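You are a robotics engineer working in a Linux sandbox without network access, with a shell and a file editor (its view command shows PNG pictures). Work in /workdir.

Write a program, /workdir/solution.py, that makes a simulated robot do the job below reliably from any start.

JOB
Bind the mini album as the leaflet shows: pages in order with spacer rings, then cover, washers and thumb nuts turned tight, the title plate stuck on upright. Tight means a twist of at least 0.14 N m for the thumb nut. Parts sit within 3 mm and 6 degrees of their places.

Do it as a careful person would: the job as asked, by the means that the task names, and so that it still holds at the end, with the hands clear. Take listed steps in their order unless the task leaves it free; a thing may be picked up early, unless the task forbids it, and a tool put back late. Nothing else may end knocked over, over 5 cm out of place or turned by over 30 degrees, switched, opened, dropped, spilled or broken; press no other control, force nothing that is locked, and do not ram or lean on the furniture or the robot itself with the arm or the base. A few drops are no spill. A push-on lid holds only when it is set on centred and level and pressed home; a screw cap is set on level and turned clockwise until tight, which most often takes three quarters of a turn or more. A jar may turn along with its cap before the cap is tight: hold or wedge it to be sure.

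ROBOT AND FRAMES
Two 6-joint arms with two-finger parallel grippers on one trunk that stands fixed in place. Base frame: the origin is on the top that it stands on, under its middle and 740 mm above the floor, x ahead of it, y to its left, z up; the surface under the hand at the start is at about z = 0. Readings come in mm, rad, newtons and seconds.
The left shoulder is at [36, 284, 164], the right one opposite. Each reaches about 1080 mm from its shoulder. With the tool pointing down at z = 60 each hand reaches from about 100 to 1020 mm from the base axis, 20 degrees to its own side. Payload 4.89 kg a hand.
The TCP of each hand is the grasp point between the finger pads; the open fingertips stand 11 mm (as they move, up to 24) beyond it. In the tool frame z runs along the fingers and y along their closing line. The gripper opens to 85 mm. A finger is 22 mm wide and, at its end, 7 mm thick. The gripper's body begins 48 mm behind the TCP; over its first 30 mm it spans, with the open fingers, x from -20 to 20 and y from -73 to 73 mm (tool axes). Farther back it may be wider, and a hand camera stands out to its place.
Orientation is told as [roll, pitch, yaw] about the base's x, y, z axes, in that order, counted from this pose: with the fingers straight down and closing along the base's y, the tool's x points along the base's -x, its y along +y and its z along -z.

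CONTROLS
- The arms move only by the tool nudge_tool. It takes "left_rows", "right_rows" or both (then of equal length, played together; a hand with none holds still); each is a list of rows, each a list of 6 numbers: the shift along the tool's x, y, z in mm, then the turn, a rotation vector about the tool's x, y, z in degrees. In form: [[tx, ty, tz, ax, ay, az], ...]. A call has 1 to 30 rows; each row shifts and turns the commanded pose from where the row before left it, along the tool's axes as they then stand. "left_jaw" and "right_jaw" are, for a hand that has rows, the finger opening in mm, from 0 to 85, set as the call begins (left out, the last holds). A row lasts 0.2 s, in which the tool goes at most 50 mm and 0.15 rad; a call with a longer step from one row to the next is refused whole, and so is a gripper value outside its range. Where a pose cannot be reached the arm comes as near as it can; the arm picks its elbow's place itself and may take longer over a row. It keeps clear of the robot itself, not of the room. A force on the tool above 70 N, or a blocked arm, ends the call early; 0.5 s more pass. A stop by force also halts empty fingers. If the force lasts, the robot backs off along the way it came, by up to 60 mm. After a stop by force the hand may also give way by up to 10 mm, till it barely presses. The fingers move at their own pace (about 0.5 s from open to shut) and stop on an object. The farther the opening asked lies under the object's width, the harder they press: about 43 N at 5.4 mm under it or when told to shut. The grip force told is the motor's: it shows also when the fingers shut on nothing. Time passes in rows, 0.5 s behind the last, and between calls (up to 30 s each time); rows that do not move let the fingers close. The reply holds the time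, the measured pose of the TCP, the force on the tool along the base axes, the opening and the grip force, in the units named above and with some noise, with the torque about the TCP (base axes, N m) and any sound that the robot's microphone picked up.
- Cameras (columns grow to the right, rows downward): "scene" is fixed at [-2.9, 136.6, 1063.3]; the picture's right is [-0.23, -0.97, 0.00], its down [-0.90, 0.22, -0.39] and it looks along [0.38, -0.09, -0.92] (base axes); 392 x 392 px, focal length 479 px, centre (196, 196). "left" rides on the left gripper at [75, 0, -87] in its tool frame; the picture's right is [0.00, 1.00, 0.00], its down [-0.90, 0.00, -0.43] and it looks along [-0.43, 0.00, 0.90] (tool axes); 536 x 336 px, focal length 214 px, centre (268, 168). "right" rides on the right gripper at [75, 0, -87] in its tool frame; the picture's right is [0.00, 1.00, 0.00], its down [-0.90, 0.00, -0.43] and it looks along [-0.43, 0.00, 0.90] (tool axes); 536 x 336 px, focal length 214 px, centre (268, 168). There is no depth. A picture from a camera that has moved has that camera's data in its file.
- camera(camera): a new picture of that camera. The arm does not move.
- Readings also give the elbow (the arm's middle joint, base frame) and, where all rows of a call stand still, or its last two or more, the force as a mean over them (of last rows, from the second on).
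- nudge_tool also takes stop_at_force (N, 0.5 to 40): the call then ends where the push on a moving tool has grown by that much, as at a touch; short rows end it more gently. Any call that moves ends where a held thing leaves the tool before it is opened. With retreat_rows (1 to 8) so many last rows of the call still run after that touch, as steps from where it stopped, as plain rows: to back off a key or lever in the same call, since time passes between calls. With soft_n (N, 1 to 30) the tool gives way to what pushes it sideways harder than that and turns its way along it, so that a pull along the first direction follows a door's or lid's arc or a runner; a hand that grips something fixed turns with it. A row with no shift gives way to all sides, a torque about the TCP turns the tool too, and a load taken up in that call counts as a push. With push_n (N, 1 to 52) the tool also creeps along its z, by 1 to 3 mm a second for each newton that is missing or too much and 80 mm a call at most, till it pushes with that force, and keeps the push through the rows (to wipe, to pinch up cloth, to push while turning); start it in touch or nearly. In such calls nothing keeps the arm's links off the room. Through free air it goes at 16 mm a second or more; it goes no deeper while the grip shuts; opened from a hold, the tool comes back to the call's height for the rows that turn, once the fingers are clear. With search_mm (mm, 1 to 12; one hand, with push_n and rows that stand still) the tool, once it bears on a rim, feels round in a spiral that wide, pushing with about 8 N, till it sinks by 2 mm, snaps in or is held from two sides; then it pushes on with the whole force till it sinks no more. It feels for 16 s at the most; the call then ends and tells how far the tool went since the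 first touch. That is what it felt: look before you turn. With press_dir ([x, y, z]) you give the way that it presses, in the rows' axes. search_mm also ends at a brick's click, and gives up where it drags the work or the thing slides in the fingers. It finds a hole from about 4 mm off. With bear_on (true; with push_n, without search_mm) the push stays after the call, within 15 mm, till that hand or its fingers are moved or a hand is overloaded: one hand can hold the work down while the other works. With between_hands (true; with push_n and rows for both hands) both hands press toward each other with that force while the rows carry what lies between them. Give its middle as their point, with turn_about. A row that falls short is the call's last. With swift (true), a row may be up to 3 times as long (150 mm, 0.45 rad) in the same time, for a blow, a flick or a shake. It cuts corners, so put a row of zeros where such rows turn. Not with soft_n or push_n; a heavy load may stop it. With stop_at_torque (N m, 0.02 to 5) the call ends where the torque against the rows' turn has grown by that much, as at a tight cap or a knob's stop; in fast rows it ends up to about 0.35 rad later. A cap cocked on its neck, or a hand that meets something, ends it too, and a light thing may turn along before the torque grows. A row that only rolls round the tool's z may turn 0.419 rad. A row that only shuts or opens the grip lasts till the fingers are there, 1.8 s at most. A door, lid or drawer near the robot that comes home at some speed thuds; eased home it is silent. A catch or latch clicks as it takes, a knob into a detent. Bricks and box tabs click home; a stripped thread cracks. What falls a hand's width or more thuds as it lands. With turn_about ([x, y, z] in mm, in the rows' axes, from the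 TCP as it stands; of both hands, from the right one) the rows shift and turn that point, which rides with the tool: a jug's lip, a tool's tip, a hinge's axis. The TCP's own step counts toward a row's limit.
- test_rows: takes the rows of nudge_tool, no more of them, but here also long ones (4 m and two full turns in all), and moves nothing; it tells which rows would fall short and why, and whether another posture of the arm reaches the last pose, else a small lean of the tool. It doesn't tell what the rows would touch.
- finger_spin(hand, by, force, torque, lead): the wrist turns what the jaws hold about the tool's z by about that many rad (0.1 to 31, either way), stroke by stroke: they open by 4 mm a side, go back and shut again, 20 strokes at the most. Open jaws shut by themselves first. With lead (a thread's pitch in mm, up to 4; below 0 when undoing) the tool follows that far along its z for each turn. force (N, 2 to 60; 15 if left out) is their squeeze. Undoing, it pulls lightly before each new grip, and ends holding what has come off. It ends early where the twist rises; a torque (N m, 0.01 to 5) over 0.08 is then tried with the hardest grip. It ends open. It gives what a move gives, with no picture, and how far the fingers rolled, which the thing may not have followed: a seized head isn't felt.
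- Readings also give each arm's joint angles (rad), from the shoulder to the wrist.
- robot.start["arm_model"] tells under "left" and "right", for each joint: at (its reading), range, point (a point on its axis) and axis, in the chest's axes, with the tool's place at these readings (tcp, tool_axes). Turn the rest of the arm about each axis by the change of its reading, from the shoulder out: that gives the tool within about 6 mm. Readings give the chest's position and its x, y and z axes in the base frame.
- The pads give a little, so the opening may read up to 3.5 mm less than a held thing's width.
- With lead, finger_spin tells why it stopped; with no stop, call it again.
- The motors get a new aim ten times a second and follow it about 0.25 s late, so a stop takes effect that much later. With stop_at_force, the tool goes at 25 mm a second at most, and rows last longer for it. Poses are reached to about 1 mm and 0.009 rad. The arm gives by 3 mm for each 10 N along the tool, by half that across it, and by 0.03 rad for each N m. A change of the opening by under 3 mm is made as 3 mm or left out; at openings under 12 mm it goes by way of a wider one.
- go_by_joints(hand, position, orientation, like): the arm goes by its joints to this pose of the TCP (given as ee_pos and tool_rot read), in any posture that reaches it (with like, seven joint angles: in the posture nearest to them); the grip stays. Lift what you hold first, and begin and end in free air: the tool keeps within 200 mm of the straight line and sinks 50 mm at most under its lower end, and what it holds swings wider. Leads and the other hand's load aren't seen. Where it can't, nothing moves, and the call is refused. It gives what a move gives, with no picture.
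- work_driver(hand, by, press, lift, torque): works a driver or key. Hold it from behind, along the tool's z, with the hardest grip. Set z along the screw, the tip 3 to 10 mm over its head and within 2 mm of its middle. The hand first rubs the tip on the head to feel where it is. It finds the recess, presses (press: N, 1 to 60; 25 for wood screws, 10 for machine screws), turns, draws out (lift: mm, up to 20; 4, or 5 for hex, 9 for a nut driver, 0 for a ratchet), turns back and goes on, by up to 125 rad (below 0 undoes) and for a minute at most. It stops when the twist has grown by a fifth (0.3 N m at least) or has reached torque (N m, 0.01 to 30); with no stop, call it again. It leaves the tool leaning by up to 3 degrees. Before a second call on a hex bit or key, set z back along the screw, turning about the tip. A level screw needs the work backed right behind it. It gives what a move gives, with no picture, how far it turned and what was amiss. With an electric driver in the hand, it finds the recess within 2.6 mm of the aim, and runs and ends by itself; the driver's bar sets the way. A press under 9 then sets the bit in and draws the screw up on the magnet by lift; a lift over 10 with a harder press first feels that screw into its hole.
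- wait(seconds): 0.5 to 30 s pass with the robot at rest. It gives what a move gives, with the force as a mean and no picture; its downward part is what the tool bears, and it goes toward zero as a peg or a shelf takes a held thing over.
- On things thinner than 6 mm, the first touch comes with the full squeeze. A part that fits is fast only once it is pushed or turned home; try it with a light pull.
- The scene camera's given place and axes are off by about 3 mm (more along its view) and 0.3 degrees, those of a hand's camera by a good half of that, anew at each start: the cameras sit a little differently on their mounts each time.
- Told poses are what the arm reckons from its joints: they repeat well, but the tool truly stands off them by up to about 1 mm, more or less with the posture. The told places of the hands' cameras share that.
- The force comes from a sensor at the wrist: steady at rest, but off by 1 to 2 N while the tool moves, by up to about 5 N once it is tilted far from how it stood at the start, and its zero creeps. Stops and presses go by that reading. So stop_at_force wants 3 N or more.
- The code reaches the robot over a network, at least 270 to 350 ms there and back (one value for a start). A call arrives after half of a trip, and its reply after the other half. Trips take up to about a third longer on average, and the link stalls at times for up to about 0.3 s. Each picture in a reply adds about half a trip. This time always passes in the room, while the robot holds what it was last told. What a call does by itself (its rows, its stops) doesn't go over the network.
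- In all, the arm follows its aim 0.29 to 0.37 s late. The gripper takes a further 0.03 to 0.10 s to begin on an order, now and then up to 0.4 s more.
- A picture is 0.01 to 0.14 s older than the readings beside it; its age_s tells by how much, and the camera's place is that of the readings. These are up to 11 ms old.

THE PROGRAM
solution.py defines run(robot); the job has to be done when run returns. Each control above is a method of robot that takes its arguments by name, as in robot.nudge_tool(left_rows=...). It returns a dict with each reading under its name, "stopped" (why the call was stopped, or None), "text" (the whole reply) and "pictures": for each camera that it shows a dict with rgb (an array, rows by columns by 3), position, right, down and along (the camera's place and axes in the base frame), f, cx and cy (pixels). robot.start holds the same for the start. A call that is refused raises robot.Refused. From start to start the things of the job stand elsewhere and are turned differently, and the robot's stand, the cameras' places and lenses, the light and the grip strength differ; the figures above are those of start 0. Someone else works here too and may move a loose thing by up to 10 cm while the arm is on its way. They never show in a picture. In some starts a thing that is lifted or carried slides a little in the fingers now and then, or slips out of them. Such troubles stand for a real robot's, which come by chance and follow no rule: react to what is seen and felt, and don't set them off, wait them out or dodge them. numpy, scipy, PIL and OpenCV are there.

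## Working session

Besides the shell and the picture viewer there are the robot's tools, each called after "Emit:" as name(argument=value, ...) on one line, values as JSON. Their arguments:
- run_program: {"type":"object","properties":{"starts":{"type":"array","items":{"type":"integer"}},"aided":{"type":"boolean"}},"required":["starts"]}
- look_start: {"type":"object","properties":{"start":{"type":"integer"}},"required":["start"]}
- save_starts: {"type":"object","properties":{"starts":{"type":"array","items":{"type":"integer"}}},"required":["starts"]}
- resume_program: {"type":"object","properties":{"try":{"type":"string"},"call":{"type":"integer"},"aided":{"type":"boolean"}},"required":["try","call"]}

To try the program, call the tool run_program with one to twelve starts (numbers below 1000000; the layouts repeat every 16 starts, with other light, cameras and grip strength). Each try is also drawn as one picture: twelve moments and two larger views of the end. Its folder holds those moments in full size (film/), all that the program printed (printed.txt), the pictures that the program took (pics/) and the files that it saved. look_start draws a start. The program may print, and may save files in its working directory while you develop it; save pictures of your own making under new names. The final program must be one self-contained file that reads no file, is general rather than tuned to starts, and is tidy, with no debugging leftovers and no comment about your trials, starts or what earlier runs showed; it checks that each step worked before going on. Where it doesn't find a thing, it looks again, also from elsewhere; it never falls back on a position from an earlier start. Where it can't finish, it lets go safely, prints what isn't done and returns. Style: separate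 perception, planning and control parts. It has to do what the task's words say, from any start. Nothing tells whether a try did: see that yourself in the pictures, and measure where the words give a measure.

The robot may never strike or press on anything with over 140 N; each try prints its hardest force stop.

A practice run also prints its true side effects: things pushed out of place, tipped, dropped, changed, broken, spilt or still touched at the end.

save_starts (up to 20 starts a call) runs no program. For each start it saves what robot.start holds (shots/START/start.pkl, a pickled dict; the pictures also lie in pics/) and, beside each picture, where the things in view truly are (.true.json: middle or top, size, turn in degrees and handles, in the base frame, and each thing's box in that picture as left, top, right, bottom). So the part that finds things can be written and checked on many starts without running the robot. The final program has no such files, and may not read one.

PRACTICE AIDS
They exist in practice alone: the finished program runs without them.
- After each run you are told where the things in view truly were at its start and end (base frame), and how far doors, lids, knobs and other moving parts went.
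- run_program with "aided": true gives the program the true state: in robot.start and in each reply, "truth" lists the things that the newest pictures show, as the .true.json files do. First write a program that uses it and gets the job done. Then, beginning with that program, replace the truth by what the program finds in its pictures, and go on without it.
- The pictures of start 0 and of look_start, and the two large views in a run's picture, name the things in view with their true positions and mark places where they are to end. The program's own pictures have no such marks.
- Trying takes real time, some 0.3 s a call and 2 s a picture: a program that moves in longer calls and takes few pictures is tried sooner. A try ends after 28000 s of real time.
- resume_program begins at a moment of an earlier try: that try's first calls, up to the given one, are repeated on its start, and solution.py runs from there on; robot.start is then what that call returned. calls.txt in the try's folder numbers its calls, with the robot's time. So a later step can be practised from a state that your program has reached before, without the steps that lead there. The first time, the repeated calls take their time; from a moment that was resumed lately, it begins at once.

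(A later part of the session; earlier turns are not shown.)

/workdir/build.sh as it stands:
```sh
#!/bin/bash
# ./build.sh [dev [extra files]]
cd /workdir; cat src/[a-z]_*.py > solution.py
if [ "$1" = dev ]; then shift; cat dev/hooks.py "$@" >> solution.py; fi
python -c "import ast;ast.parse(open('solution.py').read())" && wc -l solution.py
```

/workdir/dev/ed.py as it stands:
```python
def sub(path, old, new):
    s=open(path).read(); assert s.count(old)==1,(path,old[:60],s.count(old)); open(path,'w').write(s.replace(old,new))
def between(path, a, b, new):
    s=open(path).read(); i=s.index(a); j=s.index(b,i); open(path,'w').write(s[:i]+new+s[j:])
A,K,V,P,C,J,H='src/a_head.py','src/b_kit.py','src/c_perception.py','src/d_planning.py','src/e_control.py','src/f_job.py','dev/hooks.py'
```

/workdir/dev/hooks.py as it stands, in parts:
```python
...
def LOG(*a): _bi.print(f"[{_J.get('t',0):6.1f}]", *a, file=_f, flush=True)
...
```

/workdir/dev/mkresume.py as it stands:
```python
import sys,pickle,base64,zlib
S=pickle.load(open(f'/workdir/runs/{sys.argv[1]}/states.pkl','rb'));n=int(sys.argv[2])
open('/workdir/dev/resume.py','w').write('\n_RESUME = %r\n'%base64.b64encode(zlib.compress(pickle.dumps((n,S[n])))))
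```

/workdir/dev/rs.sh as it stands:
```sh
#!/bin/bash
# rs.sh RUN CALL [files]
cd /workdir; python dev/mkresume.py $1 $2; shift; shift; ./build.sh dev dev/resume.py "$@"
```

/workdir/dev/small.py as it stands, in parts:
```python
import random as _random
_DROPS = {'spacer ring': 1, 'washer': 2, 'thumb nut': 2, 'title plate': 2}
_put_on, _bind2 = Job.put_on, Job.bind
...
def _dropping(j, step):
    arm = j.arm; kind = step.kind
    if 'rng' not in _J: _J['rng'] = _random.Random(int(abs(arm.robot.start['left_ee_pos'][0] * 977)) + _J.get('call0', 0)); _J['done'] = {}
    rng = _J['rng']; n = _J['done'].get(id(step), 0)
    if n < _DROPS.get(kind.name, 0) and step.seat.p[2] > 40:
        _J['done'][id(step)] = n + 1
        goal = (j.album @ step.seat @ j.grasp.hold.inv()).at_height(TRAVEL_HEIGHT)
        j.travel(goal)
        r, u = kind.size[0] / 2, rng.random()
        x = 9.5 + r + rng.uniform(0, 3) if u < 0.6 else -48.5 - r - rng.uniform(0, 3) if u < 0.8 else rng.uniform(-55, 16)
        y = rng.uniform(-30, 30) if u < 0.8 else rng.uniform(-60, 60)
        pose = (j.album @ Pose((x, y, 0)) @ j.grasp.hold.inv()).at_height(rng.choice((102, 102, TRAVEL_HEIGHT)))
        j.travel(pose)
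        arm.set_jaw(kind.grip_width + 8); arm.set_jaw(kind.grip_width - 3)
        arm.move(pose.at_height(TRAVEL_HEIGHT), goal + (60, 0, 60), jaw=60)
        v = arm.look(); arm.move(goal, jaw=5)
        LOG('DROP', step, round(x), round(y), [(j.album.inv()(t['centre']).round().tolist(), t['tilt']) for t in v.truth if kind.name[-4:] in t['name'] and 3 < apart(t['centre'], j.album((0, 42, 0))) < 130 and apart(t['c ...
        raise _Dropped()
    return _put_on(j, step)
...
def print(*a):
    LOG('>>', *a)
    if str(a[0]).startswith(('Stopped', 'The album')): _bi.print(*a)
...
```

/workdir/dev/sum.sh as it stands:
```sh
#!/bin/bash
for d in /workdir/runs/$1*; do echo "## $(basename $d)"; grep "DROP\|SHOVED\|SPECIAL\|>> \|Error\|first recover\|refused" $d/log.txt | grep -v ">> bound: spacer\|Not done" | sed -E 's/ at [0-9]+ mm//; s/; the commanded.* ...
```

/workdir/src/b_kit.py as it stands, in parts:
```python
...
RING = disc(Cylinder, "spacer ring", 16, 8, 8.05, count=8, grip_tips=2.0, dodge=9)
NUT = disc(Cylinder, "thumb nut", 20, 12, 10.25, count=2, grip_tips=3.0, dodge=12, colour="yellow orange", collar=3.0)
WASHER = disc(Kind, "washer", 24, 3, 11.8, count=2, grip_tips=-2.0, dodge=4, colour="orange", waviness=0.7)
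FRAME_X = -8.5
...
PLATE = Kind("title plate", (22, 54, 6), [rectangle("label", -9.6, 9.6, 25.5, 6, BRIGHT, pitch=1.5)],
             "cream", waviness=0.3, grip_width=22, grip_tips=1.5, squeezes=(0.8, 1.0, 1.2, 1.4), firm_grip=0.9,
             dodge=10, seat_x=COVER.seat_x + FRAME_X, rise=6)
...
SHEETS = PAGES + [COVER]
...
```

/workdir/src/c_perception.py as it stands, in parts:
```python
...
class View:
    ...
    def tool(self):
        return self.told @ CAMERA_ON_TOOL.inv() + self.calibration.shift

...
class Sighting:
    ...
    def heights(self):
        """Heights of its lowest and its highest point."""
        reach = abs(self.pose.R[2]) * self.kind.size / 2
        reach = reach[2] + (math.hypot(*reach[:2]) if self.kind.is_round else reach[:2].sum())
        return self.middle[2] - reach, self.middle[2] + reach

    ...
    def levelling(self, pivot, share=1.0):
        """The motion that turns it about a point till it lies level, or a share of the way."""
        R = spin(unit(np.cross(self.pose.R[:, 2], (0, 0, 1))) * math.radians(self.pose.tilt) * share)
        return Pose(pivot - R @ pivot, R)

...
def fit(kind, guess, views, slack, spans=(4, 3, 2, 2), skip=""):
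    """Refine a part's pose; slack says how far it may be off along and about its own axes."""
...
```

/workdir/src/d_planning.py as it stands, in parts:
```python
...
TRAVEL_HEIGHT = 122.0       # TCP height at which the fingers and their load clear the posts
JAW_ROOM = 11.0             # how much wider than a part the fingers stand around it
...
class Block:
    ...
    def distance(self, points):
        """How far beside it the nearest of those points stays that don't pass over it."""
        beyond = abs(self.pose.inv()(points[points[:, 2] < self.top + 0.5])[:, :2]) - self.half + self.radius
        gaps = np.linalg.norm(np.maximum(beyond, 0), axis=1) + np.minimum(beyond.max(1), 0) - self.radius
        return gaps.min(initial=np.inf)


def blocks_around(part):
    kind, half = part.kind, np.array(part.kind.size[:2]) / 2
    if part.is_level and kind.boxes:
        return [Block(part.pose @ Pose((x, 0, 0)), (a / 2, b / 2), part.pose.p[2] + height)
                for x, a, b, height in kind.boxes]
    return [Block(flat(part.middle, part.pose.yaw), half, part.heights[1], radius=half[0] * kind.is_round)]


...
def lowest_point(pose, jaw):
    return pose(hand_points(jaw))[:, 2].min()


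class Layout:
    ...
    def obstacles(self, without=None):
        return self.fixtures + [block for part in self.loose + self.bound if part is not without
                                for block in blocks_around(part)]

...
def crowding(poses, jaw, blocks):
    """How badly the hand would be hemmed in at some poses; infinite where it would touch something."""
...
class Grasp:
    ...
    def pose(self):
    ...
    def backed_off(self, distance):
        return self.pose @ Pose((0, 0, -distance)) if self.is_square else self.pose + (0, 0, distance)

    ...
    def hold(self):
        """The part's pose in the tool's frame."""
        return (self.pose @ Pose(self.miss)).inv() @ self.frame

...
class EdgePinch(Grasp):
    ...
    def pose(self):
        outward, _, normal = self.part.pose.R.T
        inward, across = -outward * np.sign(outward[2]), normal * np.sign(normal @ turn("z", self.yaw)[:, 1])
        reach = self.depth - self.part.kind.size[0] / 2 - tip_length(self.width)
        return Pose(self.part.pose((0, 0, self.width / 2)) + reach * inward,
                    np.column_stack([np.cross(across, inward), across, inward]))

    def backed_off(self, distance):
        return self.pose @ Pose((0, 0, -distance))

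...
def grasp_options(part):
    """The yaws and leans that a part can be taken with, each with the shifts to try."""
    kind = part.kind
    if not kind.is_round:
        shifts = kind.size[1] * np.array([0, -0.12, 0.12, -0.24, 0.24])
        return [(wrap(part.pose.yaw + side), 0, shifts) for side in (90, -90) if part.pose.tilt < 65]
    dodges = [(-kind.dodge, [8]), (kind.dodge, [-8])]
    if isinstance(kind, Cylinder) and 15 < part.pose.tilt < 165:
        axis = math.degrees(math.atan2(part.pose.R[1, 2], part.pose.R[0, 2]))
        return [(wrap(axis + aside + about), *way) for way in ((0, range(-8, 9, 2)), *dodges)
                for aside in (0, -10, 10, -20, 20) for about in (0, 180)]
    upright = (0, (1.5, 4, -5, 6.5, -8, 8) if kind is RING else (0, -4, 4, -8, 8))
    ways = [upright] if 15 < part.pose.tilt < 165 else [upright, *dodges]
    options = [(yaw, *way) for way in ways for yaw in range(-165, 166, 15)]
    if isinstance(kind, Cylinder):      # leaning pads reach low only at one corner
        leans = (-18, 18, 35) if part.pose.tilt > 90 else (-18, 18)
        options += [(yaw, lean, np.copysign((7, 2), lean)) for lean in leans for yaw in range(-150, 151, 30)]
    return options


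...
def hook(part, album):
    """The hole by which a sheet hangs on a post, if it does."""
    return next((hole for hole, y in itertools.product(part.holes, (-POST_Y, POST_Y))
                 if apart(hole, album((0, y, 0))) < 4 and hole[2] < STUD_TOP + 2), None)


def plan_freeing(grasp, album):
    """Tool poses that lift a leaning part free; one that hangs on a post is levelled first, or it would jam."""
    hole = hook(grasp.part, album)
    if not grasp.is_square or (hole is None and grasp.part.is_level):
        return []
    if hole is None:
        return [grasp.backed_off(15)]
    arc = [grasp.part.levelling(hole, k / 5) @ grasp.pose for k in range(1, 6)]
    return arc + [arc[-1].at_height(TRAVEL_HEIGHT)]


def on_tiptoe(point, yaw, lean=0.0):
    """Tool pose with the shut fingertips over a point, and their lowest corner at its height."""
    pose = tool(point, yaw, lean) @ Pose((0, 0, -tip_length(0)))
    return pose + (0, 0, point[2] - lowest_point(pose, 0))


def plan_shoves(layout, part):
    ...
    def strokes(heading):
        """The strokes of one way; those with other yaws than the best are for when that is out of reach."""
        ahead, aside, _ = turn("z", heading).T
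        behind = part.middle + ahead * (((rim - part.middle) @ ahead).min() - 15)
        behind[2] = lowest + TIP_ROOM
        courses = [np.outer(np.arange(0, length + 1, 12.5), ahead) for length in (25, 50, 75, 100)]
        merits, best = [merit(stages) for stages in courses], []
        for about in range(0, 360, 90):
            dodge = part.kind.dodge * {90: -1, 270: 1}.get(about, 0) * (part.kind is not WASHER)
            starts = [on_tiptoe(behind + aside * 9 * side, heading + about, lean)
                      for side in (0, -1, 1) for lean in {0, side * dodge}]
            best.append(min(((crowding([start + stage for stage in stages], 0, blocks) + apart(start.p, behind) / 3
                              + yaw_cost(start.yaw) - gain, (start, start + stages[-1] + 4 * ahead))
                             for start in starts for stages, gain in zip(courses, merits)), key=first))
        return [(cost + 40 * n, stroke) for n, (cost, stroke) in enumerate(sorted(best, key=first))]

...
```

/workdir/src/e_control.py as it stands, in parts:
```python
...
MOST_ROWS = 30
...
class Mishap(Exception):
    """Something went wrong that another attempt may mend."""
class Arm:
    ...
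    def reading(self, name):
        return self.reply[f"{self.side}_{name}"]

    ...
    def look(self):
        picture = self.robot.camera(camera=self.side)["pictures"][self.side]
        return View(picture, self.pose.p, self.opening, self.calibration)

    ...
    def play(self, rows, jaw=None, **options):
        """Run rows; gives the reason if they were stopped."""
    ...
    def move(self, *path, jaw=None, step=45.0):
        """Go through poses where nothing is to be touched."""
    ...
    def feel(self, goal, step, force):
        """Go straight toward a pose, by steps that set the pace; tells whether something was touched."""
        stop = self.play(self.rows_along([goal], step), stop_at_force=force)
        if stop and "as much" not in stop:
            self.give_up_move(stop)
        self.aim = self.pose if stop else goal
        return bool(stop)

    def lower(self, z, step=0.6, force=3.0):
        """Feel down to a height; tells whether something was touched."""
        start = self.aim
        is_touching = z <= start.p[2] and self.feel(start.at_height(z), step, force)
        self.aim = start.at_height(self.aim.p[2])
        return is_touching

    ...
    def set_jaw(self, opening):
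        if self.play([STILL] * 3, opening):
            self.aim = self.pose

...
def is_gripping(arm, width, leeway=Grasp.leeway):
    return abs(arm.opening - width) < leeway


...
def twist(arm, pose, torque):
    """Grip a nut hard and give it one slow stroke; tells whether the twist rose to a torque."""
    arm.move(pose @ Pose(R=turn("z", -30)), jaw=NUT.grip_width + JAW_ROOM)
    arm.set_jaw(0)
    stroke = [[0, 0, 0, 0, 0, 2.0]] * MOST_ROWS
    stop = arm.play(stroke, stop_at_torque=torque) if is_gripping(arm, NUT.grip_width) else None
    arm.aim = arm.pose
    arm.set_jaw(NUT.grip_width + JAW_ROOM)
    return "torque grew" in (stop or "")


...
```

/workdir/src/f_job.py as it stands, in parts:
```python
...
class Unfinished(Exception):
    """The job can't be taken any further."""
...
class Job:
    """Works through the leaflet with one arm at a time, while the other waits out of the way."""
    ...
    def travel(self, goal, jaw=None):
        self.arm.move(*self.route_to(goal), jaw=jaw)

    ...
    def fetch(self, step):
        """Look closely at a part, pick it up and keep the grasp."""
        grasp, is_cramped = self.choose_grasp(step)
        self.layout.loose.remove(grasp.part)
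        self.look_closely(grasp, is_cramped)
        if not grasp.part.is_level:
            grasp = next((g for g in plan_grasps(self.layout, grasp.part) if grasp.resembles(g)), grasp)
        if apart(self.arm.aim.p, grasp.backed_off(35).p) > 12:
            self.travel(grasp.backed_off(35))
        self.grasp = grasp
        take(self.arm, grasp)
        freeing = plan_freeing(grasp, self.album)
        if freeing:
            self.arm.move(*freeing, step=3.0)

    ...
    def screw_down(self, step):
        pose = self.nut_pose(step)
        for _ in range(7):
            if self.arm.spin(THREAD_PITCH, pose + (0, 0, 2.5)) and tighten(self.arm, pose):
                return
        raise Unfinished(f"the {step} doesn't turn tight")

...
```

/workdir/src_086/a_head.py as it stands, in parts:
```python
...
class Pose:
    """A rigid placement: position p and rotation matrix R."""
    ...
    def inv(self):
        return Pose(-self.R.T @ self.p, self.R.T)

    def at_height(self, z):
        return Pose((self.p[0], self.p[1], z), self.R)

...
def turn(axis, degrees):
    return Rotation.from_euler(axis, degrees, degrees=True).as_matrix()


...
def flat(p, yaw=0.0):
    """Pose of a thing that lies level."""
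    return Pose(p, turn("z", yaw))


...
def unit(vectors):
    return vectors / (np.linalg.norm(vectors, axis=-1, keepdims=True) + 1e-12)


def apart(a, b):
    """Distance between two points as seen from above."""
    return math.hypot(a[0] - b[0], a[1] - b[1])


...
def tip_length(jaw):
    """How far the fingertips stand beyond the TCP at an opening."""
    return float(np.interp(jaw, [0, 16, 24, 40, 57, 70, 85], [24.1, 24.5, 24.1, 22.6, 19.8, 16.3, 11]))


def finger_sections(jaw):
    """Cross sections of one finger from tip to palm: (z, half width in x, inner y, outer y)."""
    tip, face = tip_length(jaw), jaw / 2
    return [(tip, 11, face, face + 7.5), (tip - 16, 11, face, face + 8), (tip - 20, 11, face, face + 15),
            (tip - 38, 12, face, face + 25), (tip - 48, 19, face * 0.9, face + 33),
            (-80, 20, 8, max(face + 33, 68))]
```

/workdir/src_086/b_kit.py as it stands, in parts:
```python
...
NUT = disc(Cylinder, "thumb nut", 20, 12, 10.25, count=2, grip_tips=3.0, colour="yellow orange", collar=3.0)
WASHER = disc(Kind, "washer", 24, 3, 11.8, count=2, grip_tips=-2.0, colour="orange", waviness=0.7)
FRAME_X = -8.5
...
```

View /workdir/view/show.png

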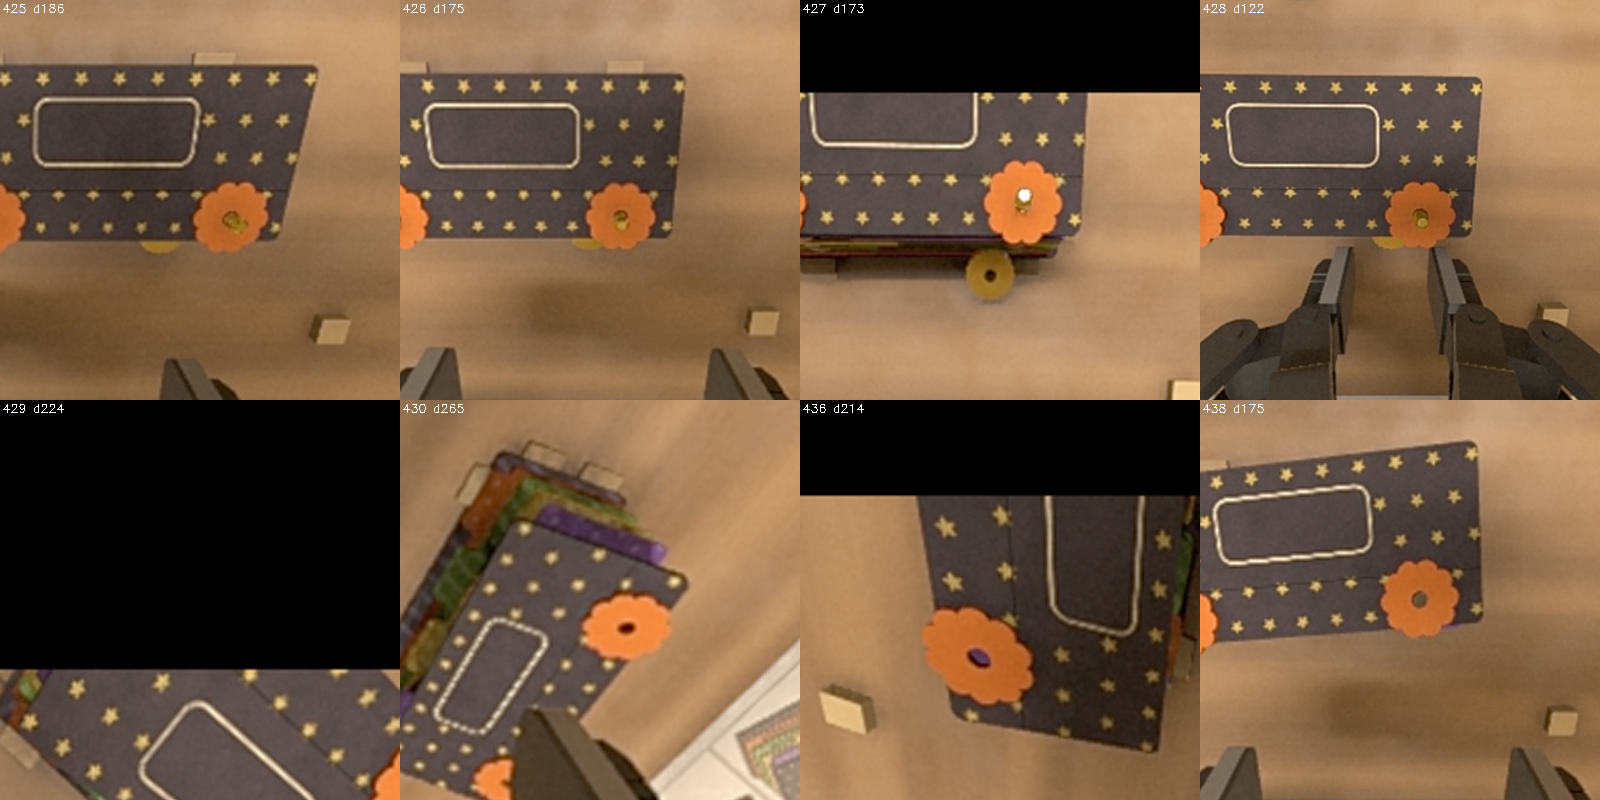

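```bash
cd /workdir && cat > /tmp/e2.py <<'E'
import sys;sys.path.insert(0,'dev')
from ed import *
sub(K,'grip_tips=-2.0, dodge=4, colour','grip_tips=-2.0, colour')
sub(P,'''    ways = [upright] if 15 < part.pose.tilt < 165 else [upright, *dodges]
    options = [(yaw, *way) for way in ways for yaw in range(-165, 166, 15)]
    if isinstance(kind, Cylinder):      # leaning pads reach low only at one corner
        leans = (-18, 18, 35) if part.pose.tilt > 90 else (-18, 18)
''','''    options = [(yaw, *upright) for yaw in range(-165, 166, 15)]
    if isinstance(kind, Cylinder):      # leaning pads reach low only at one corner
        leans = (-18, 18, 35) if part.pose.tilt > 90 else (-18, 18)
        options += [(yaw, *way) for way in dodges for yaw in range(-165, 166, 15)]
''')
sub(P,'''            dodge = part.kind.dodge * {90: -1, 270: 1}.get(about, 0) * (part.kind is not WASHER)
            starts = [on_tiptoe(behind + aside * 9 * side, heading + about, lean)
                      for side in (0, -1, 1) for lean in {0, side * dodge}]
''','''            dodge = part.kind.dodge * {90: -1, 270: 1}.get(about, 0)
            starts = [on_tiptoe(behind + aside * offset, heading + about, lean)
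                      for offset in (0, -9, 9, -12.5, 12.5) for lean in {0, dodge * np.sign(offset)}]
''')
between(P,'def plan_freeing(grasp, album):','def on_tiptoe(','''def plan_sidestep(layout, grasp):
    """Tool poses that take a small part away from the stack beside it, lest it catch under a ledge on its way up."""
    foot = grasp.part.rim * (1, 1, 0) + (0, 0, grasp.part.heights[0] + 3)
    if min(block.distance(foot) for part in layout.bound for block in blocks_around(part)) > 5:
        return []
    solids = [block for block in layout.obstacles() if block.is_certain]
    shifts = [turn("z", heading) @ (9, 0, 2) for heading in range(0, 360, 30)]
    shifts = [shift for shift in shifts if crowding([grasp.pose + shift], grasp.width, solids) < math.inf]
    shifts.sort(key=lambda shift: min(block.distance(foot + shift) for block in solids))
    return [grasp.pose + shift for shift in shifts[-1:]]


def plan_freeing(layout, grasp, album):
    """Tool poses that lift a part free; one that hangs on a post is levelled first, or it would jam."""
    part, hole = grasp.part, hook(grasp.part, album)
    if not grasp.is_square or (hole is None and part.is_level):
        return [] if part.kind in SHEETS else plan_sidestep(layout, grasp)
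    if hole is None:
        return [grasp.backed_off(15)]
    arc = [part.levelling(hole, k / 5) @ grasp.pose for k in range(1, 6)]
    return arc + [arc[-1].at_height(TRAVEL_HEIGHT)]


''')
sub(J,'plan_freeing(grasp, self.album)','plan_freeing(self.layout, grasp, self.album)')
sub(J,'''        raise Unfinished(f"the {step} doesn't turn tight")''','''        raise Mishap("the nut doesn't turn tight")''')
sub(C,'''    stroke = [[0, 0, 0, 0, 0, 2.0]] * MOST_ROWS
    stop = arm.play(stroke, stop_at_torque=torque) if is_gripping(arm, NUT.grip_width) else None
    arm.aim = arm.pose
    arm.set_jaw(NUT.grip_width + JAW_ROOM)
    return''','''    has_nut = is_gripping(arm, NUT.grip_width)
    stop = has_nut and arm.play([[0, 0, 0, 0, 0, 2.0]] * MOST_ROWS, stop_at_torque=torque)
    arm.aim = arm.pose
    arm.set_jaw(NUT.grip_width + JAW_ROOM)
    if not has_nut:
        raise Mishap("the nut isn't on its post")
    return''')
E
python /tmp/e2.py && grep "== recover" runs/088_start1099/log.txt | tail -9 | head -3 && grep -h "twist" runs/08[48]*/log.txt runs/079*/log.txt | grep -c "turned -\?[0-9]$"; grep -h "twist.*False turned -\?[0-9]$" runs/08[48]*/log.txt runs/079*/log.txt runs/07[0-8]*/log.txt -H | cut -d/ -f2 | uniq -c
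cat > dev/x3.py <<'E'

def _exp(j):
    arm = j.arm; j.travel(j.layout.home)
    def where():
        j.travel(tool(j.album((45, -25, 135))), jaw=70); v = arm.look()
        t = [t for t in v.truth if 'ring' in t['name'] and apart(t['centre'], j.album((0, 42, 0))) > 5 and t['centre'][2] > 50 or 'ring' in t['name'] and apart(t['centre'], j.album.p) < 80 and t['centre'][2] < 15]
        _bi.print('ring', [(q['centre'], q['tilt']) for q in t])
        return fit(RING, flat(np.array(t[0]['centre']) - (0, 0, 4)), [v], (1, 1, 0, 0, 0, 0)).middle
    def drag(pose, shift, lift):
        j.travel(pose + (0, 0, 25), jaw=0); arm.lower(pose.p[2] + 4, step=2.5) or arm.lower(pose.p[2] - 4)
        _bi.print('touch', arm.aim.p[2] - pose.p[2], arm.reading('ft_force'))
        arm.move(arm.aim + (0, 0, lift)); _bi.print('F', arm.reading('ft_force'))
        arm.feel(arm.aim + shift, 2.0, 5); _bi.print('F', arm.reading('ft_force'))
        arm.move(arm.aim + (0, 0, 10), step=2.0)
    for lift in (-0.3, -0.8):
        p = where(); drag(tool(p + (4, 7, 4 + tip_length(0))), (0, 8, 0), lift)
    tip, half, _, edge = finger_sections(0)[0]
    for lift, lean, roll in ((0.2, -30, -20), (-0.2, -20, -20)):
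        p = where(); pose = tool(p + (0, 0, 4), 0, lean, roll) @ Pose((-half * np.sign(lean), edge * np.sign(roll), -tip))
        d = unit(-pose.R[:, 2] * (1, 1, 0)); _bi.print('dir', d, 'low', lowest_point(pose, 0))
        drag(pose, (0, 10 * np.sign(d[1]) if d[1] > 0 else 10, 0), lift)
    where(); raise Unfinished('test over')
Job.bind = lambda j, step: _exp(j)
E
```

```text
[1351.0] == recover call 810 spacer ring on the left post at 47 mm
[1458.8] == recover call 876 spacer ring on the right post at 47 mm
[1527.5] == recover call 930 spacer ring on the right post at 47 mm
63
     13 088_start1095
     15 088_start1096
```

```bash
cd /workdir && dev/rs.sh 088_start1099 930 dev/x3.py
```

```text
2305 solution.py
```

Emit:
resume_program(try="088_start1099", call=930, aided=true)

```text
start 1099: the program ran to its end; ended at 1596 s after 35 calls; force stops 0; side effects: none; picture: runs/089_start1099/film.png
truly, at the start (base frame, mm): album page middle [320.0, -220.0, 21.0], turned -90.0 degrees; spacer ring middle [146.0, 193.0, 12.0], turned -17.0 degrees; spacer ring middle [317.0, -62.0, 12.0], turned -75.0 degrees; album page middle [215.0, 290.0, 21.0], turned -90.0 degrees; spacer ring middle [236.0, 192.0, 12.0], turned 95.0 degrees; spacer ring middle [337.0, -108.0, 12.0], turned -15.0 degrees; album page middle [420.0, 290.0, 21.0], turned -90.0 degrees; spacer ring middle [298.0, 202.0, 12.0], turned -96.0 degrees; spacer ring middle [492.0, -221.0, 4.0], turned -17.0 degrees; album page middle [215.0, -220.0, 21.0], turned -90.0 degrees; spacer ring middle [153.0, -57.0, 12.0], turned 118.0 degrees; spacer ring middle [346.0, 124.0, 12.0], turned 26.0 degrees; album front cover middle [421.0, -220.0, 18.0], turned -90.0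 degrees; title plate middle [320.0, 290.0, 19.0], turned -90.0 degrees; flower washer middle [410.0, 160.0, 18.0], turned -90.0 degrees; flower washer middle [410.0, -90.0, 18.0], turned -90.0 degrees
truly, at the end (base frame, mm): album page middle [321.0, 34.0, 17.0], turned -90.0 degrees; spacer ring middle [337.0, 5.0, 52.0], turned -22.0 degrees; album page middle [321.0, 34.0, 28.0], turned -90.0 degrees; album page middle [321.0, 34.0, 39.0], turned -90.0 degrees; spacer ring middle [341.0, 76.0, 52.0], turned 99.0 degrees; album page middle [321.0, 34.0, 50.0], turned -90.0 degrees; album front cover middle [421.0, -220.0, 18.0], turned -90.0 degrees; title plate middle [320.0, 290.0, 19.0], turned -90.0 degrees; flower washer middle [410.0, 160.0, 18.0], turned -90.0 degrees; flower washer middle [410.0, -90.0, 18.0], turned -90.0 degrees; thumb nut middle [420.0, 95.0, 14.0], turned -90.0 degrees; thumb nut middle [140.0, 102.0, 14.0], turned 67.0 degrees; album back cover middle [321.0, 34.0, 40.0], turned -90.0 degrees; album project board middle [305.0, 35.0, 8.0], turned -90.0 degrees; album leaflet middle [566.0, 35.0, 133.0], turned -90.0 degrees
ring [([336.0, 6.0, 52.0], 0)]
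touch -1.000000000036863 [-0.5, -0.2, 0.5]
F [-0.5, 0.2, 0.5]
F [0.5, -0.2, 2.5]
ring [([337.0, 5.0, 52.0], 0)]
touch -1.000000000026887 [0.8, 0.2, 0.5]
F [0.6, 0.6, 2.4]
F [0.1, -0.1, 1.2]
ring [([336.0, 4.0, 52.0], 0)]
dir [0.81 0.59 0.  ] low 56.00000000003307
touch 11.565989884001851 [0.7, 0.9, -0.7]
F [0.8, 0.8, -1.0]
F [1.5, 0.9, -1.1]
ring [([336.0, 4.0, 52.0], 0)]
dir [0.68 0.73 0.  ] low 56.000000000036785
touch -2.153510652527345 [0.9, 1.4, 0.7]
F [0.7, 1.6, 0.5]
F [1.5, -0.4, -1.8]
ring [([337.0, 5.0, 52.0], 0)]
Stopped: test over
Not done: spacer ring on the right post at 47 mm; cover at 55 mm; washer on the left post at 59 mm; washer on the right post at 59 mm; thumb nut on the left post at 62 mm; thumb nut on the right post at 62 mm; title plate at 59 mm
```

```bash
cd /workdir && python - <<'E'
s=open('dev/small.py').read()
s=s.replace("'washer': 2, 'thumb nut': 2, 'title plate': 2}","'washer': 1, 'thumb nut': 2, 'title plate': 1}")
a=s.index("        r, u = kind.size[0]");b=s.index("        j.travel(pose)")
s=s[:a]+'''        r, u = kind.size[0] / 2, rng.random()
        x, y = 9.5 + r + rng.uniform(0, 3) if u < 0.35 else -48.5 - r - rng.uniform(0, 3), rng.uniform(-35, 35)
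        if u > 0.45 or kind is PLATE:
            a, d = rng.uniform(0, 6.3), rng.choice((3, 5, 8, 20, 30)); x, y = step.seat.p[0] + d * math.cos(a), step.seat.p[1] + d * math.sin(a)
        pose = (j.album @ Pose((x, y, 0)) @ j.grasp.hold.inv()).at_height(rng.choice((104, TRAVEL_HEIGHT)))
'''+s[b:]
s=s.replace("LOG('DROP', step, round(x), round(y),","LOG('DROP', step, round(x), round(y), round(pose.p[2]),")
open('dev/small.py','w').write(s)
E
cat > dev/sm.sh <<'E'
#!/bin/bash
/workdir/dev/sum.sh $1 ${2:-130} | sed -E 's/spacer //; s/ on the (left|right) post//; s/thumb //; s/\.0([],])/\1/g; s/the left arm stopped: stopped in row [0-9]+ .left hand.: //' | grep -v "bound: .*page\|laid down and taken\|bound: cover" | awk '/SHOVED/{sh=1} /neither/&&sh{sh=0; next} {k=$0; sub(/^\[[^]]*\]/,"",k)} k==p {c++; next} {if(c) print "    (x" c+1 ")"; c=0; print; p=k}' | tr -s ' '
E
chmod +x dev/sm.sh; ./build.sh dev dev/small.py
```

```text
2324 solution.py
```

Emit:
run_program(starts=[1100,1101,1102,1103,1104,1105,1106,1107], aided=true)

```text
start 1100: the program ran to its end; ended at 3489 s after 1983 calls; force stops 0; side effects: none; picture: runs/090_start1100/film.png
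truly, at the start (base frame, mm): album page middle [320.0, -170.0, 21.0], turned -90.0 degrees; spacer ring middle [395.0, 20.0, 12.0], turned -35.0 degrees; spacer ring middle [281.0, -43.0, 12.0], turned 116.0 degrees; album page middle [215.0, 340.0, 21.0], turned -90.0 degrees; spacer ring middle [298.0, 289.0, 12.0], turned 45.0 degrees; spacer ring middle [253.0, -79.0, 12.0], turned 57.0 degrees; album page middle [420.0, 340.0, 21.0], turned -90.0 degrees; spacer ring middle [184.0, 80.0, 12.0], turned 98.0 degrees; spacer ring middle [311.0, 180.0, 12.0], turned 166.0 degrees; album page middle [215.0, -170.0, 21.0], turned -90.0 degrees; spacer ring middle [231.0, 49.0, 12.0], turned -127.0 degrees; spacer ring middle [149.0, 177.0, 12.0], turned -132.0 degrees; album front cover middle [421.0, -170.0, 18.0], turned -90.0 degrees; title plate middle [320.0, 340.0, 19.0], turned -90.0 degrees; flower washer middle [410.0, 210.0, 18.0], turned -90.0 degrees; flower washer middle [410.0, -40.0, 18.0], turned -90.0 degrees
truly, at the end (base frame, mm): album page middle [318.0, 88.0, 17.0], turned -90.0 degrees; album page middle [318.0, 88.0, 28.0], turned -90.0 degrees; album page middle [318.0, 88.0, 39.0], turned -90.0 degrees; album page middle [318.0, 88.0, 50.0], turned -90.0 degrees; album front cover middle [318.0, 88.0, 57.0], turned -90.0 degrees; title plate middle [310.0, 89.0, 62.0], turned -90.0 degrees; flower washer middle [338.0, 46.0, 60.0], turned -90.0 degrees; flower washer middle [338.0, 130.0, 60.0], turned -90.0 degrees; thumb nut middle [338.0, 46.0, 68.0], turned 149.0 degrees; thumb nut middle [338.0, 130.0, 68.0], turned 8.0 degrees; album back cover middle [319.0, 88.0, 40.0], turned -90.0 degrees; album project board middle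 [304.0, 88.0, 8.0], turned -90.0 degrees; album leaflet middle [566.0, 85.0, 133.0], turned -90.0 degrees
The album is bound.

start 1101: the program ran to its end; ended at 2907 s after 1676 calls; force stops 0; side effects: none; picture: runs/090_start1101/film.png
truly, at the start (base frame, mm): album page middle [370.0, -270.0, 21.0], turned -90.0 degrees; spacer ring middle [257.0, 153.0, 12.0], turned 63.0 degrees; album page middle [265.0, 240.0, 21.0], turned -90.0 degrees; spacer ring middle [205.0, 198.0, 12.0], turned -176.0 degrees; album page middle [470.0, 240.0, 21.0], turned -90.0 degrees; spacer ring middle [322.0, 308.0, 12.0], turned -13.0 degrees; album page middle [265.0, -270.0, 21.0], turned -90.0 degrees; spacer ring middle [352.0, 88.0, 12.0], turned 78.0 degrees; album front cover middle [471.0, -270.0, 18.0], turned -90.0 degrees; title plate middle [370.0, 240.0, 19.0], turned -90.0 degrees; flower washer middle [460.0, 110.0, 18.0], turned -90.0 degrees; flower washer middle [460.0, -140.0, 18.0], turned -90.0 degrees; thumb nut middle [429.0, 153.0, 14.0], turned 67.0 degrees; thumb nut middle [544.0, 228.0, 6.0], turned -174.0 degrees; album leaflet middle [616.0, -15.0, 133.0], turned -90.0 degrees; album back cover middle [370.0, -15.0, 40.0], turned -90.0 degrees
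truly, at the end (base frame, mm): album page middle [370.0, -14.0, 17.0], turned -91.0 degrees; album page middle [370.0, -15.0, 28.0], turned -91.0 degrees; album page middle [370.0, -15.0, 39.0], turned -91.0 degrees; album page middle [370.0, -15.0, 50.0], turned -91.0 degrees; album front cover middle [370.0, -14.0, 57.0], turned -91.0 degrees; title plate middle [370.0, 240.0, 19.0], turned -90.0 degrees; flower washer middle [391.0, 27.0, 60.0], turned -91.0 degrees; flower washer middle [389.0, -57.0, 60.0], turned -91.0 degrees; thumb nut middle [405.0, -77.0, 16.0], turned 42.0 degrees; thumb nut middle [390.0, 27.0, 68.0], turned -76.0 degrees; album back cover middle [370.0, -15.0, 40.0], turned -91.0 degrees; album project board middle [355.0, -15.0, 8.0], turned -90.0 degrees; album leaflet middle [616.0, -15.0, 133.0], turned -90.0 degrees
Stopped: the thumb nut on the right post at 62 mm couldn't be bound

start 1102: the program ran to its end; ended at 1632 s after 1094 calls; force stops 0; side effects: none; picture: runs/090_start1102/film.png
truly, at the start (base frame, mm): album page middle [320.0, -170.0, 21.0], turned -90.0 degrees; spacer ring middle [262.0, 176.0, 12.0], turned -121.0 degrees; album page middle [215.0, 340.0, 21.0], turned -90.0 degrees; spacer ring middle [339.0, -80.0, 12.0], turned -57.0 degrees; spacer ring middle [301.0, -13.0, 12.0], turned -23.0 degrees; album page middle [420.0, 340.0, 21.0], turned -90.0 degrees; spacer ring middle [258.0, 11.0, 12.0], turned -109.0 degrees; album page middle [215.0, -170.0, 21.0], turned -90.0 degrees; spacer ring middle [207.0, 86.0, 12.0], turned 122.0 degrees; spacer ring middle [526.0, -171.0, 4.0], turned -147.0 degrees; album front cover middle [421.0, -170.0, 18.0], turned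 -90.0 degrees; title plate middle [320.0, 340.0, 19.0], turned -90.0 degrees; flower washer middle [410.0, 210.0, 18.0], turned -90.0 degrees; flower washer middle [410.0, -40.0, 18.0], turned -90.0 degrees; thumb nut middle [371.0, 187.0, 14.0], turned -19.0 degrees; thumb nut middle [280.0, 264.0, 14.0], turned 84.0 degrees
truly, at the end (base frame, mm): album page middle [320.0, 85.0, 17.0], turned -90.0 degrees; album page middle [320.0, 85.0, 28.0], turned -90.0 degrees; album page middle [320.0, 85.0, 39.0], turned -90.0 degrees; album page middle [320.0, 85.0, 50.0], turned -90.0 degrees; album front cover middle [321.0, 85.0, 57.0], turned -91.0 degrees; title plate middle [320.0, 340.0, 19.0], turned -90.0 degrees; flower washer middle [340.0, 127.0, 62.0], turned -92.0 degrees; flower washer middle [334.0, 142.0, 60.0], turned -94.0 degrees; thumb nut middle [371.0, 187.0, 14.0], turned -19.0 degrees; thumb nut middle [280.0, 264.0, 14.0], turned 84.0 degrees; album back cover middle [321.0, 85.0, 40.0], turned -90.0 degrees; album project board middle [305.0, 85.0, 8.0], turned -90.0 degrees; album leaflet middle [566.0, 85.0, 133.0], turned -90.0 degrees
Stopped: no loose washer is to be seen

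start 1103: the program ran to its end; ended at 4248 s after 2268 calls; force stops 0; side effects: none; picture: runs/090_start1103/film.png
truly, at the start (base frame, mm): album page middle [370.0, -170.0, 21.0], turned -90.0 degrees; spacer ring middle [342.0, -32.0, 12.0], turned -31.0 degrees; spacer ring middle [319.0, 331.0, 12.0], turned -145.0 degrees; album page middle [265.0, 340.0, 21.0], turned -90.0 degrees; spacer ring middle [376.0, 173.0, 12.0], turned -121.0 degrees; spacer ring middle [352.0, 238.0, 12.0], turned -139.0 degrees; album page middle [470.0, 340.0, 21.0], turned -90.0 degrees; spacer ring middle [209.0, 210.0, 12.0], turned 51.0 degrees; spacer ring middle [185.0, 276.0, 8.0], turned -161.0 degrees; album page middle [265.0, -170.0, 21.0], turned -90.0 degrees; spacer ring middle [117.0, 181.0, 4.0], turned -28.0 degrees; spacer ring middle [144.0, 7.0, 4.0], turned -129.0 degrees; album front cover middle [471.0, -170.0, 18.0], turned -90.0 degrees; title plate middle [370.0, 340.0, 19.0], turned -90.0 degrees; flower washer middle [460.0, 210.0, 18.0], turned -90.0 degrees; flower washer middle [460.0, -40.0, 18.0], turned -90.0 degrees
truly, at the end (base frame, mm): album page middle [369.0, 85.0, 17.0], turned -91.0 degrees; album page middle [370.0, 85.0, 28.0], turned -91.0 degrees; album page middle [370.0, 85.0, 39.0], turned -91.0 degrees; album front cover middle [370.0, 85.0, 57.0], turned -91.0 degrees; title plate middle [364.0, 84.0, 62.0], turned -91.0 degrees; flower washer middle [389.0, 42.0, 60.0], turned 9.0 degrees; flower washer middle [390.0, 127.0, 60.0], turned -92.0 degrees; thumb nut middle [390.0, 126.0, 68.0], turned 121.0 degrees; thumb nut middle [389.0, 42.0, 68.0], turned 178.0 degrees; album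 back cover middle [370.0, 85.0, 40.0], turned -91.0 degrees; album project board middle [355.0, 84.0, 8.0], turned -90.0 degrees; album leaflet middle [616.0, 85.0, 133.0], turned -90.0 degrees
The album is bound.

start 1104: the program ran to its end; ended at 516 s after 302 calls; force stops 0; side effects: none; picture: runs/090_start1104/film.png
truly, at the start (base frame, mm): album page middle [370.0, -170.0, 21.0], turned -90.0 degrees; spacer ring middle [471.0, 23.0, 12.0], turned -134.0 degrees; spacer ring middle [281.0, 208.0, 12.0], turned 68.0 degrees; album page middle [265.0, 340.0, 21.0], turned -90.0 degrees; spacer ring middle [175.0, -5.0, 4.0], turned -117.0 degrees; spacer ring middle [135.0, 12.0, 4.0], turned -107.0 degrees; album page middle [470.0, 340.0, 21.0], turned -90.0 degrees; spacer ring middle [388.0, 233.0, 12.0], turned 178.0 degrees; spacer ring middle [340.0, -26.0, 12.0], turned -156.0 degrees; album page middle [265.0, -170.0, 21.0], turned -90.0 degrees; spacer ring middle [575.0, 354.0, 4.0], turned -108.0 degrees; spacer ring middle [200.0, -140.0, 12.0], turned -157.0 degrees; album front cover middle [471.0, -170.0, 18.0], turned -90.0 degrees; title plate middle [370.0, 340.0, 19.0], turned -90.0 degrees; flower washer middle [460.0, 210.0, 18.0], turned -90.0 degrees; flower washer middle [460.0, -40.0, 18.0], turned -90.0 degrees
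truly, at the end (base frame, mm): album page middle [369.0, 85.0, 17.0], turned -90.0 degrees; spacer ring middle [390.0, 43.0, 30.0], turned 68.0 degrees; album page middle [265.0, 340.0, 21.0], turned -90.0 degrees; spacer ring middle [175.0, -5.0, 4.0], turned -117.0 degrees; spacer ring middle [135.0, 12.0, 4.0], turned -107.0 degrees; album page middle [369.0, 85.0, 28.0], turned -90.0 degrees; spacer ring middle [389.0, 127.0, 30.0], turned 178.0 degrees; album page middle [265.0, -170.0, 21.0], turned -90.0 degrees; spacer ring middle [575.0, 354.0, 4.0], turned -108.0 degrees; spacer ring middle [200.0, -140.0, 12.0], turned -157.0 degrees; album front cover middle [471.0, -170.0, 18.0], turned -90.0 degrees; title plate middle [370.0, 340.0, 19.0], turned -90.0 degrees; flower washer middle [460.0, 210.0, 18.0], turned -90.0 degrees; flower washer middle [460.0, -40.0, 18.0], turned -90.0 degrees; thumb nut middle [470.0, 145.0, 14.0], turned -90.0 degrees; thumb nut middle [347.0, 235.0, 14.0], turned -70.0 degrees
Stopped: no loose yellow page is to be seen

start 1105: the program ran to its end; ended at 4014 s after 2343 calls; force stops 0; side effects: none; picture: runs/090_start1105/film.png
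truly, at the start (base frame, mm): album page middle [370.0, -170.0, 21.0], turned -90.0 degrees; spacer ring middle [555.0, 414.0, 4.0], turned -50.0 degrees; spacer ring middle [362.0, 205.0, 12.0], turned 8.0 degrees; album page middle [265.0, 340.0, 21.0], turned -90.0 degrees; spacer ring middle [265.0, 83.0, 12.0], turned 166.0 degrees; spacer ring middle [194.0, -242.0, 12.0], turned -54.0 degrees; album page middle [470.0, 340.0, 21.0], turned -90.0 degrees; spacer ring middle [334.0, -73.0, 12.0], turned -128.0 degrees; spacer ring middle [158.0, -25.0, 4.0], turned -15.0 degrees; album page middle [265.0, -170.0, 21.0], turned -90.0 degrees; spacer ring middle [116.0, 177.0, 4.0], turned 142.0 degrees; spacer ring middle [401.0, -25.0, 12.0], turned 82.0 degrees; album front cover middle [471.0, -170.0, 18.0], turned -90.0 degrees; title plate middle [370.0, 340.0, 19.0], turned -90.0 degrees; flower washer middle [460.0, 210.0, 18.0], turned -90.0 degrees; flower washer middle [460.0, -40.0, 18.0], turned -90.0 degrees
truly, at the end (base frame, mm): album page middle [370.0, 85.0, 17.0], turned -90.0 degrees; album page middle [370.0, 85.0, 28.0], turned -90.0 degrees; album page middle [370.0, 85.0, 39.0], turned -90.0 degrees; album front cover middle [370.0, 85.0, 57.0], turned -90.0 degrees; title plate middle [367.0, -17.0, 11.0], turned 96.0 degrees; flower washer middle [389.0, 127.0, 60.0], turned -78.0 degrees; thumb nut middle [389.0, 43.0, 68.0], turned 152.0 degrees; thumb nut middle [389.0, 127.0, 68.0], turned -18.0 degrees; album back cover middle [370.0, 85.0, 40.0], turned -90.0 degrees; album project board middle [355.0, 85.0, 8.0], turned -90.0 degrees; album leaflet middle [616.0, 85.0, 133.0], turned -90.0 degrees
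Stopped: the title plate at 59 mm couldn't be bound

start 1106: the program ran to its end; ended at 2430 s after 1668 calls; force stops 0; side effects: none; picture: runs/090_start1106/film.png
truly, at the start (base frame, mm): album page middle [320.0, -170.0, 21.0], turned -90.0 degrees; album page middle [215.0, 340.0, 21.0], turned -90.0 degrees; spacer ring middle [150.0, -204.0, 12.0], turned -109.0 degrees; album page middle [420.0, 340.0, 21.0], turned -90.0 degrees; spacer ring middle [360.0, -8.0, 12.0], turned 126.0 degrees; album page middle [215.0, -170.0, 21.0], turned -90.0 degrees; album front cover middle [421.0, -170.0, 18.0], turned -90.0 degrees; title plate middle [320.0, 340.0, 19.0], turned -90.0 degrees; flower washer middle [410.0, 210.0, 18.0], turned -90.0 degrees; flower washer middle [410.0, -40.0, 18.0], turned -90.0 degrees; thumb nut middle [393.0, 248.0, 14.0], turned -95.0 degrees; thumb nut middle [397.0, 123.0, 14.0], turned -84.0 degrees; album leaflet middle [566.0, 85.0, 133.0], turned -90.0 degrees; cotton napkin middle [304.0, -388.0, 23.0], its own corners [[310.0, -398.0, 1.0], [264.0, -485.0, 1.0], [329.0, -414.0, 1.0], [351.0, -266.0, 1.0]], 21% lying open; purple t-shirt middle [283.0, 579.0, 32.0], its own corners (two of the hem, then the upper outer ends) [[204.0, 575.0, 1.0], [276.0, 583.0, 1.0], [332.0, 481.0, 1.0], [228.0, 656.0, 1.0]], the middle of its top edge [367.0, 557.0, 5.0], 20% lying open; album back cover middle [320.0, 85.0, 40.0], turned -90.0 degrees
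truly, at the end (base frame, mm): album page middle [320.0, 85.0, 17.0], turned -90.0 degrees; album page middle [320.0, 85.0, 28.0], turned -90.0 degrees; album page middle [320.0, 85.0, 39.0], turned -90.0 degrees; album page middle [320.0, 86.0, 50.0], turned -89.0 degrees; album front cover middle [320.0, 85.0, 57.0], turned -89.0 degrees; title plate middle [320.0, 340.0, 19.0], turned -90.0 degrees; flower washer middle [362.0, 108.0, 10.0], turned -74.0 degrees; flower washer middle [339.0, 128.0, 60.0], turned -91.0 degrees; thumb nut middle [393.0, 248.0, 14.0], turned -95.0 degrees; thumb nut middle [397.0, 123.0, 14.0], turned -85.0 degrees; album back cover middle [320.0, 85.0, 40.0], turned -90.0 degrees; album project board middle [305.0, 85.0, 8.0], turned -90.0 degrees; album leaflet middle [566.0, 85.0, 133.0], turned -90.0 degrees
Stopped: the washer on the right post at 59 mm couldn't be bound

start 1107: the program ran to its end; ended at 2843 s after 1607 calls; force stops 0; side effects: none; picture: runs/090_start1107/film.png
truly, at the start (base frame, mm): album page middle [320.0, -220.0, 21.0], turned -90.0 degrees; spacer ring middle [93.0, -49.0, 4.0], turned -85.0 degrees; spacer ring middle [267.0, -189.0, 12.0], turned -94.0 degrees; album page middle [215.0, 290.0, 21.0], turned -90.0 degrees; spacer ring middle [112.0, 153.0, 4.0], turned -44.0 degrees; spacer ring middle [288.0, -107.0, 12.0], turned 1.0 degrees; album page middle [420.0, 290.0, 21.0], turned -90.0 degrees; spacer ring middle [167.0, -4.0, 12.0], turned 115.0 degrees; spacer ring middle [88.0, 112.0, 4.0], turned -123.0 degrees; album page middle [215.0, -220.0, 21.0], turned -90.0 degrees; spacer ring middle [224.0, -9.0, 12.0], turned -177.0 degrees; spacer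 ring middle [308.0, 206.0, 12.0], turned -14.0 degrees; album front cover middle [421.0, -220.0, 18.0], turned -90.0 degrees; title plate middle [320.0, 290.0, 19.0], turned -90.0 degrees; flower washer middle [410.0, 160.0, 18.0], turned -90.0 degrees; flower washer middle [410.0, -90.0, 18.0], turned -90.0 degrees
truly, at the end (base frame, mm): album page middle [320.0, 35.0, 17.0], turned -90.0 degrees; album page middle [320.0, 35.0, 28.0], turned -90.0 degrees; album page middle [320.0, 35.0, 39.0], turned -90.0 degrees; album front cover middle [321.0, 35.0, 57.0], turned -90.0 degrees; title plate middle [311.0, 37.0, 62.0], turned -91.0 degrees; flower washer middle [340.0, -7.0, 60.0], turned -89.0 degrees; flower washer middle [340.0, 77.0, 60.0], turned -91.0 degrees; thumb nut middle [340.0, -7.0, 68.0], turned 17.0 degrees; thumb nut middle [340.0, 77.0, 68.0], turned -21.0 degrees; album back cover middle [321.0, 35.0, 40.0], turned -90.0 degrees; album project board middle [305.0, 35.0, 8.0], turned -90.0 degrees; album leaflet middle [567.0, 35.0, 133.0], turned -90.0 degrees
The album is bound.
```

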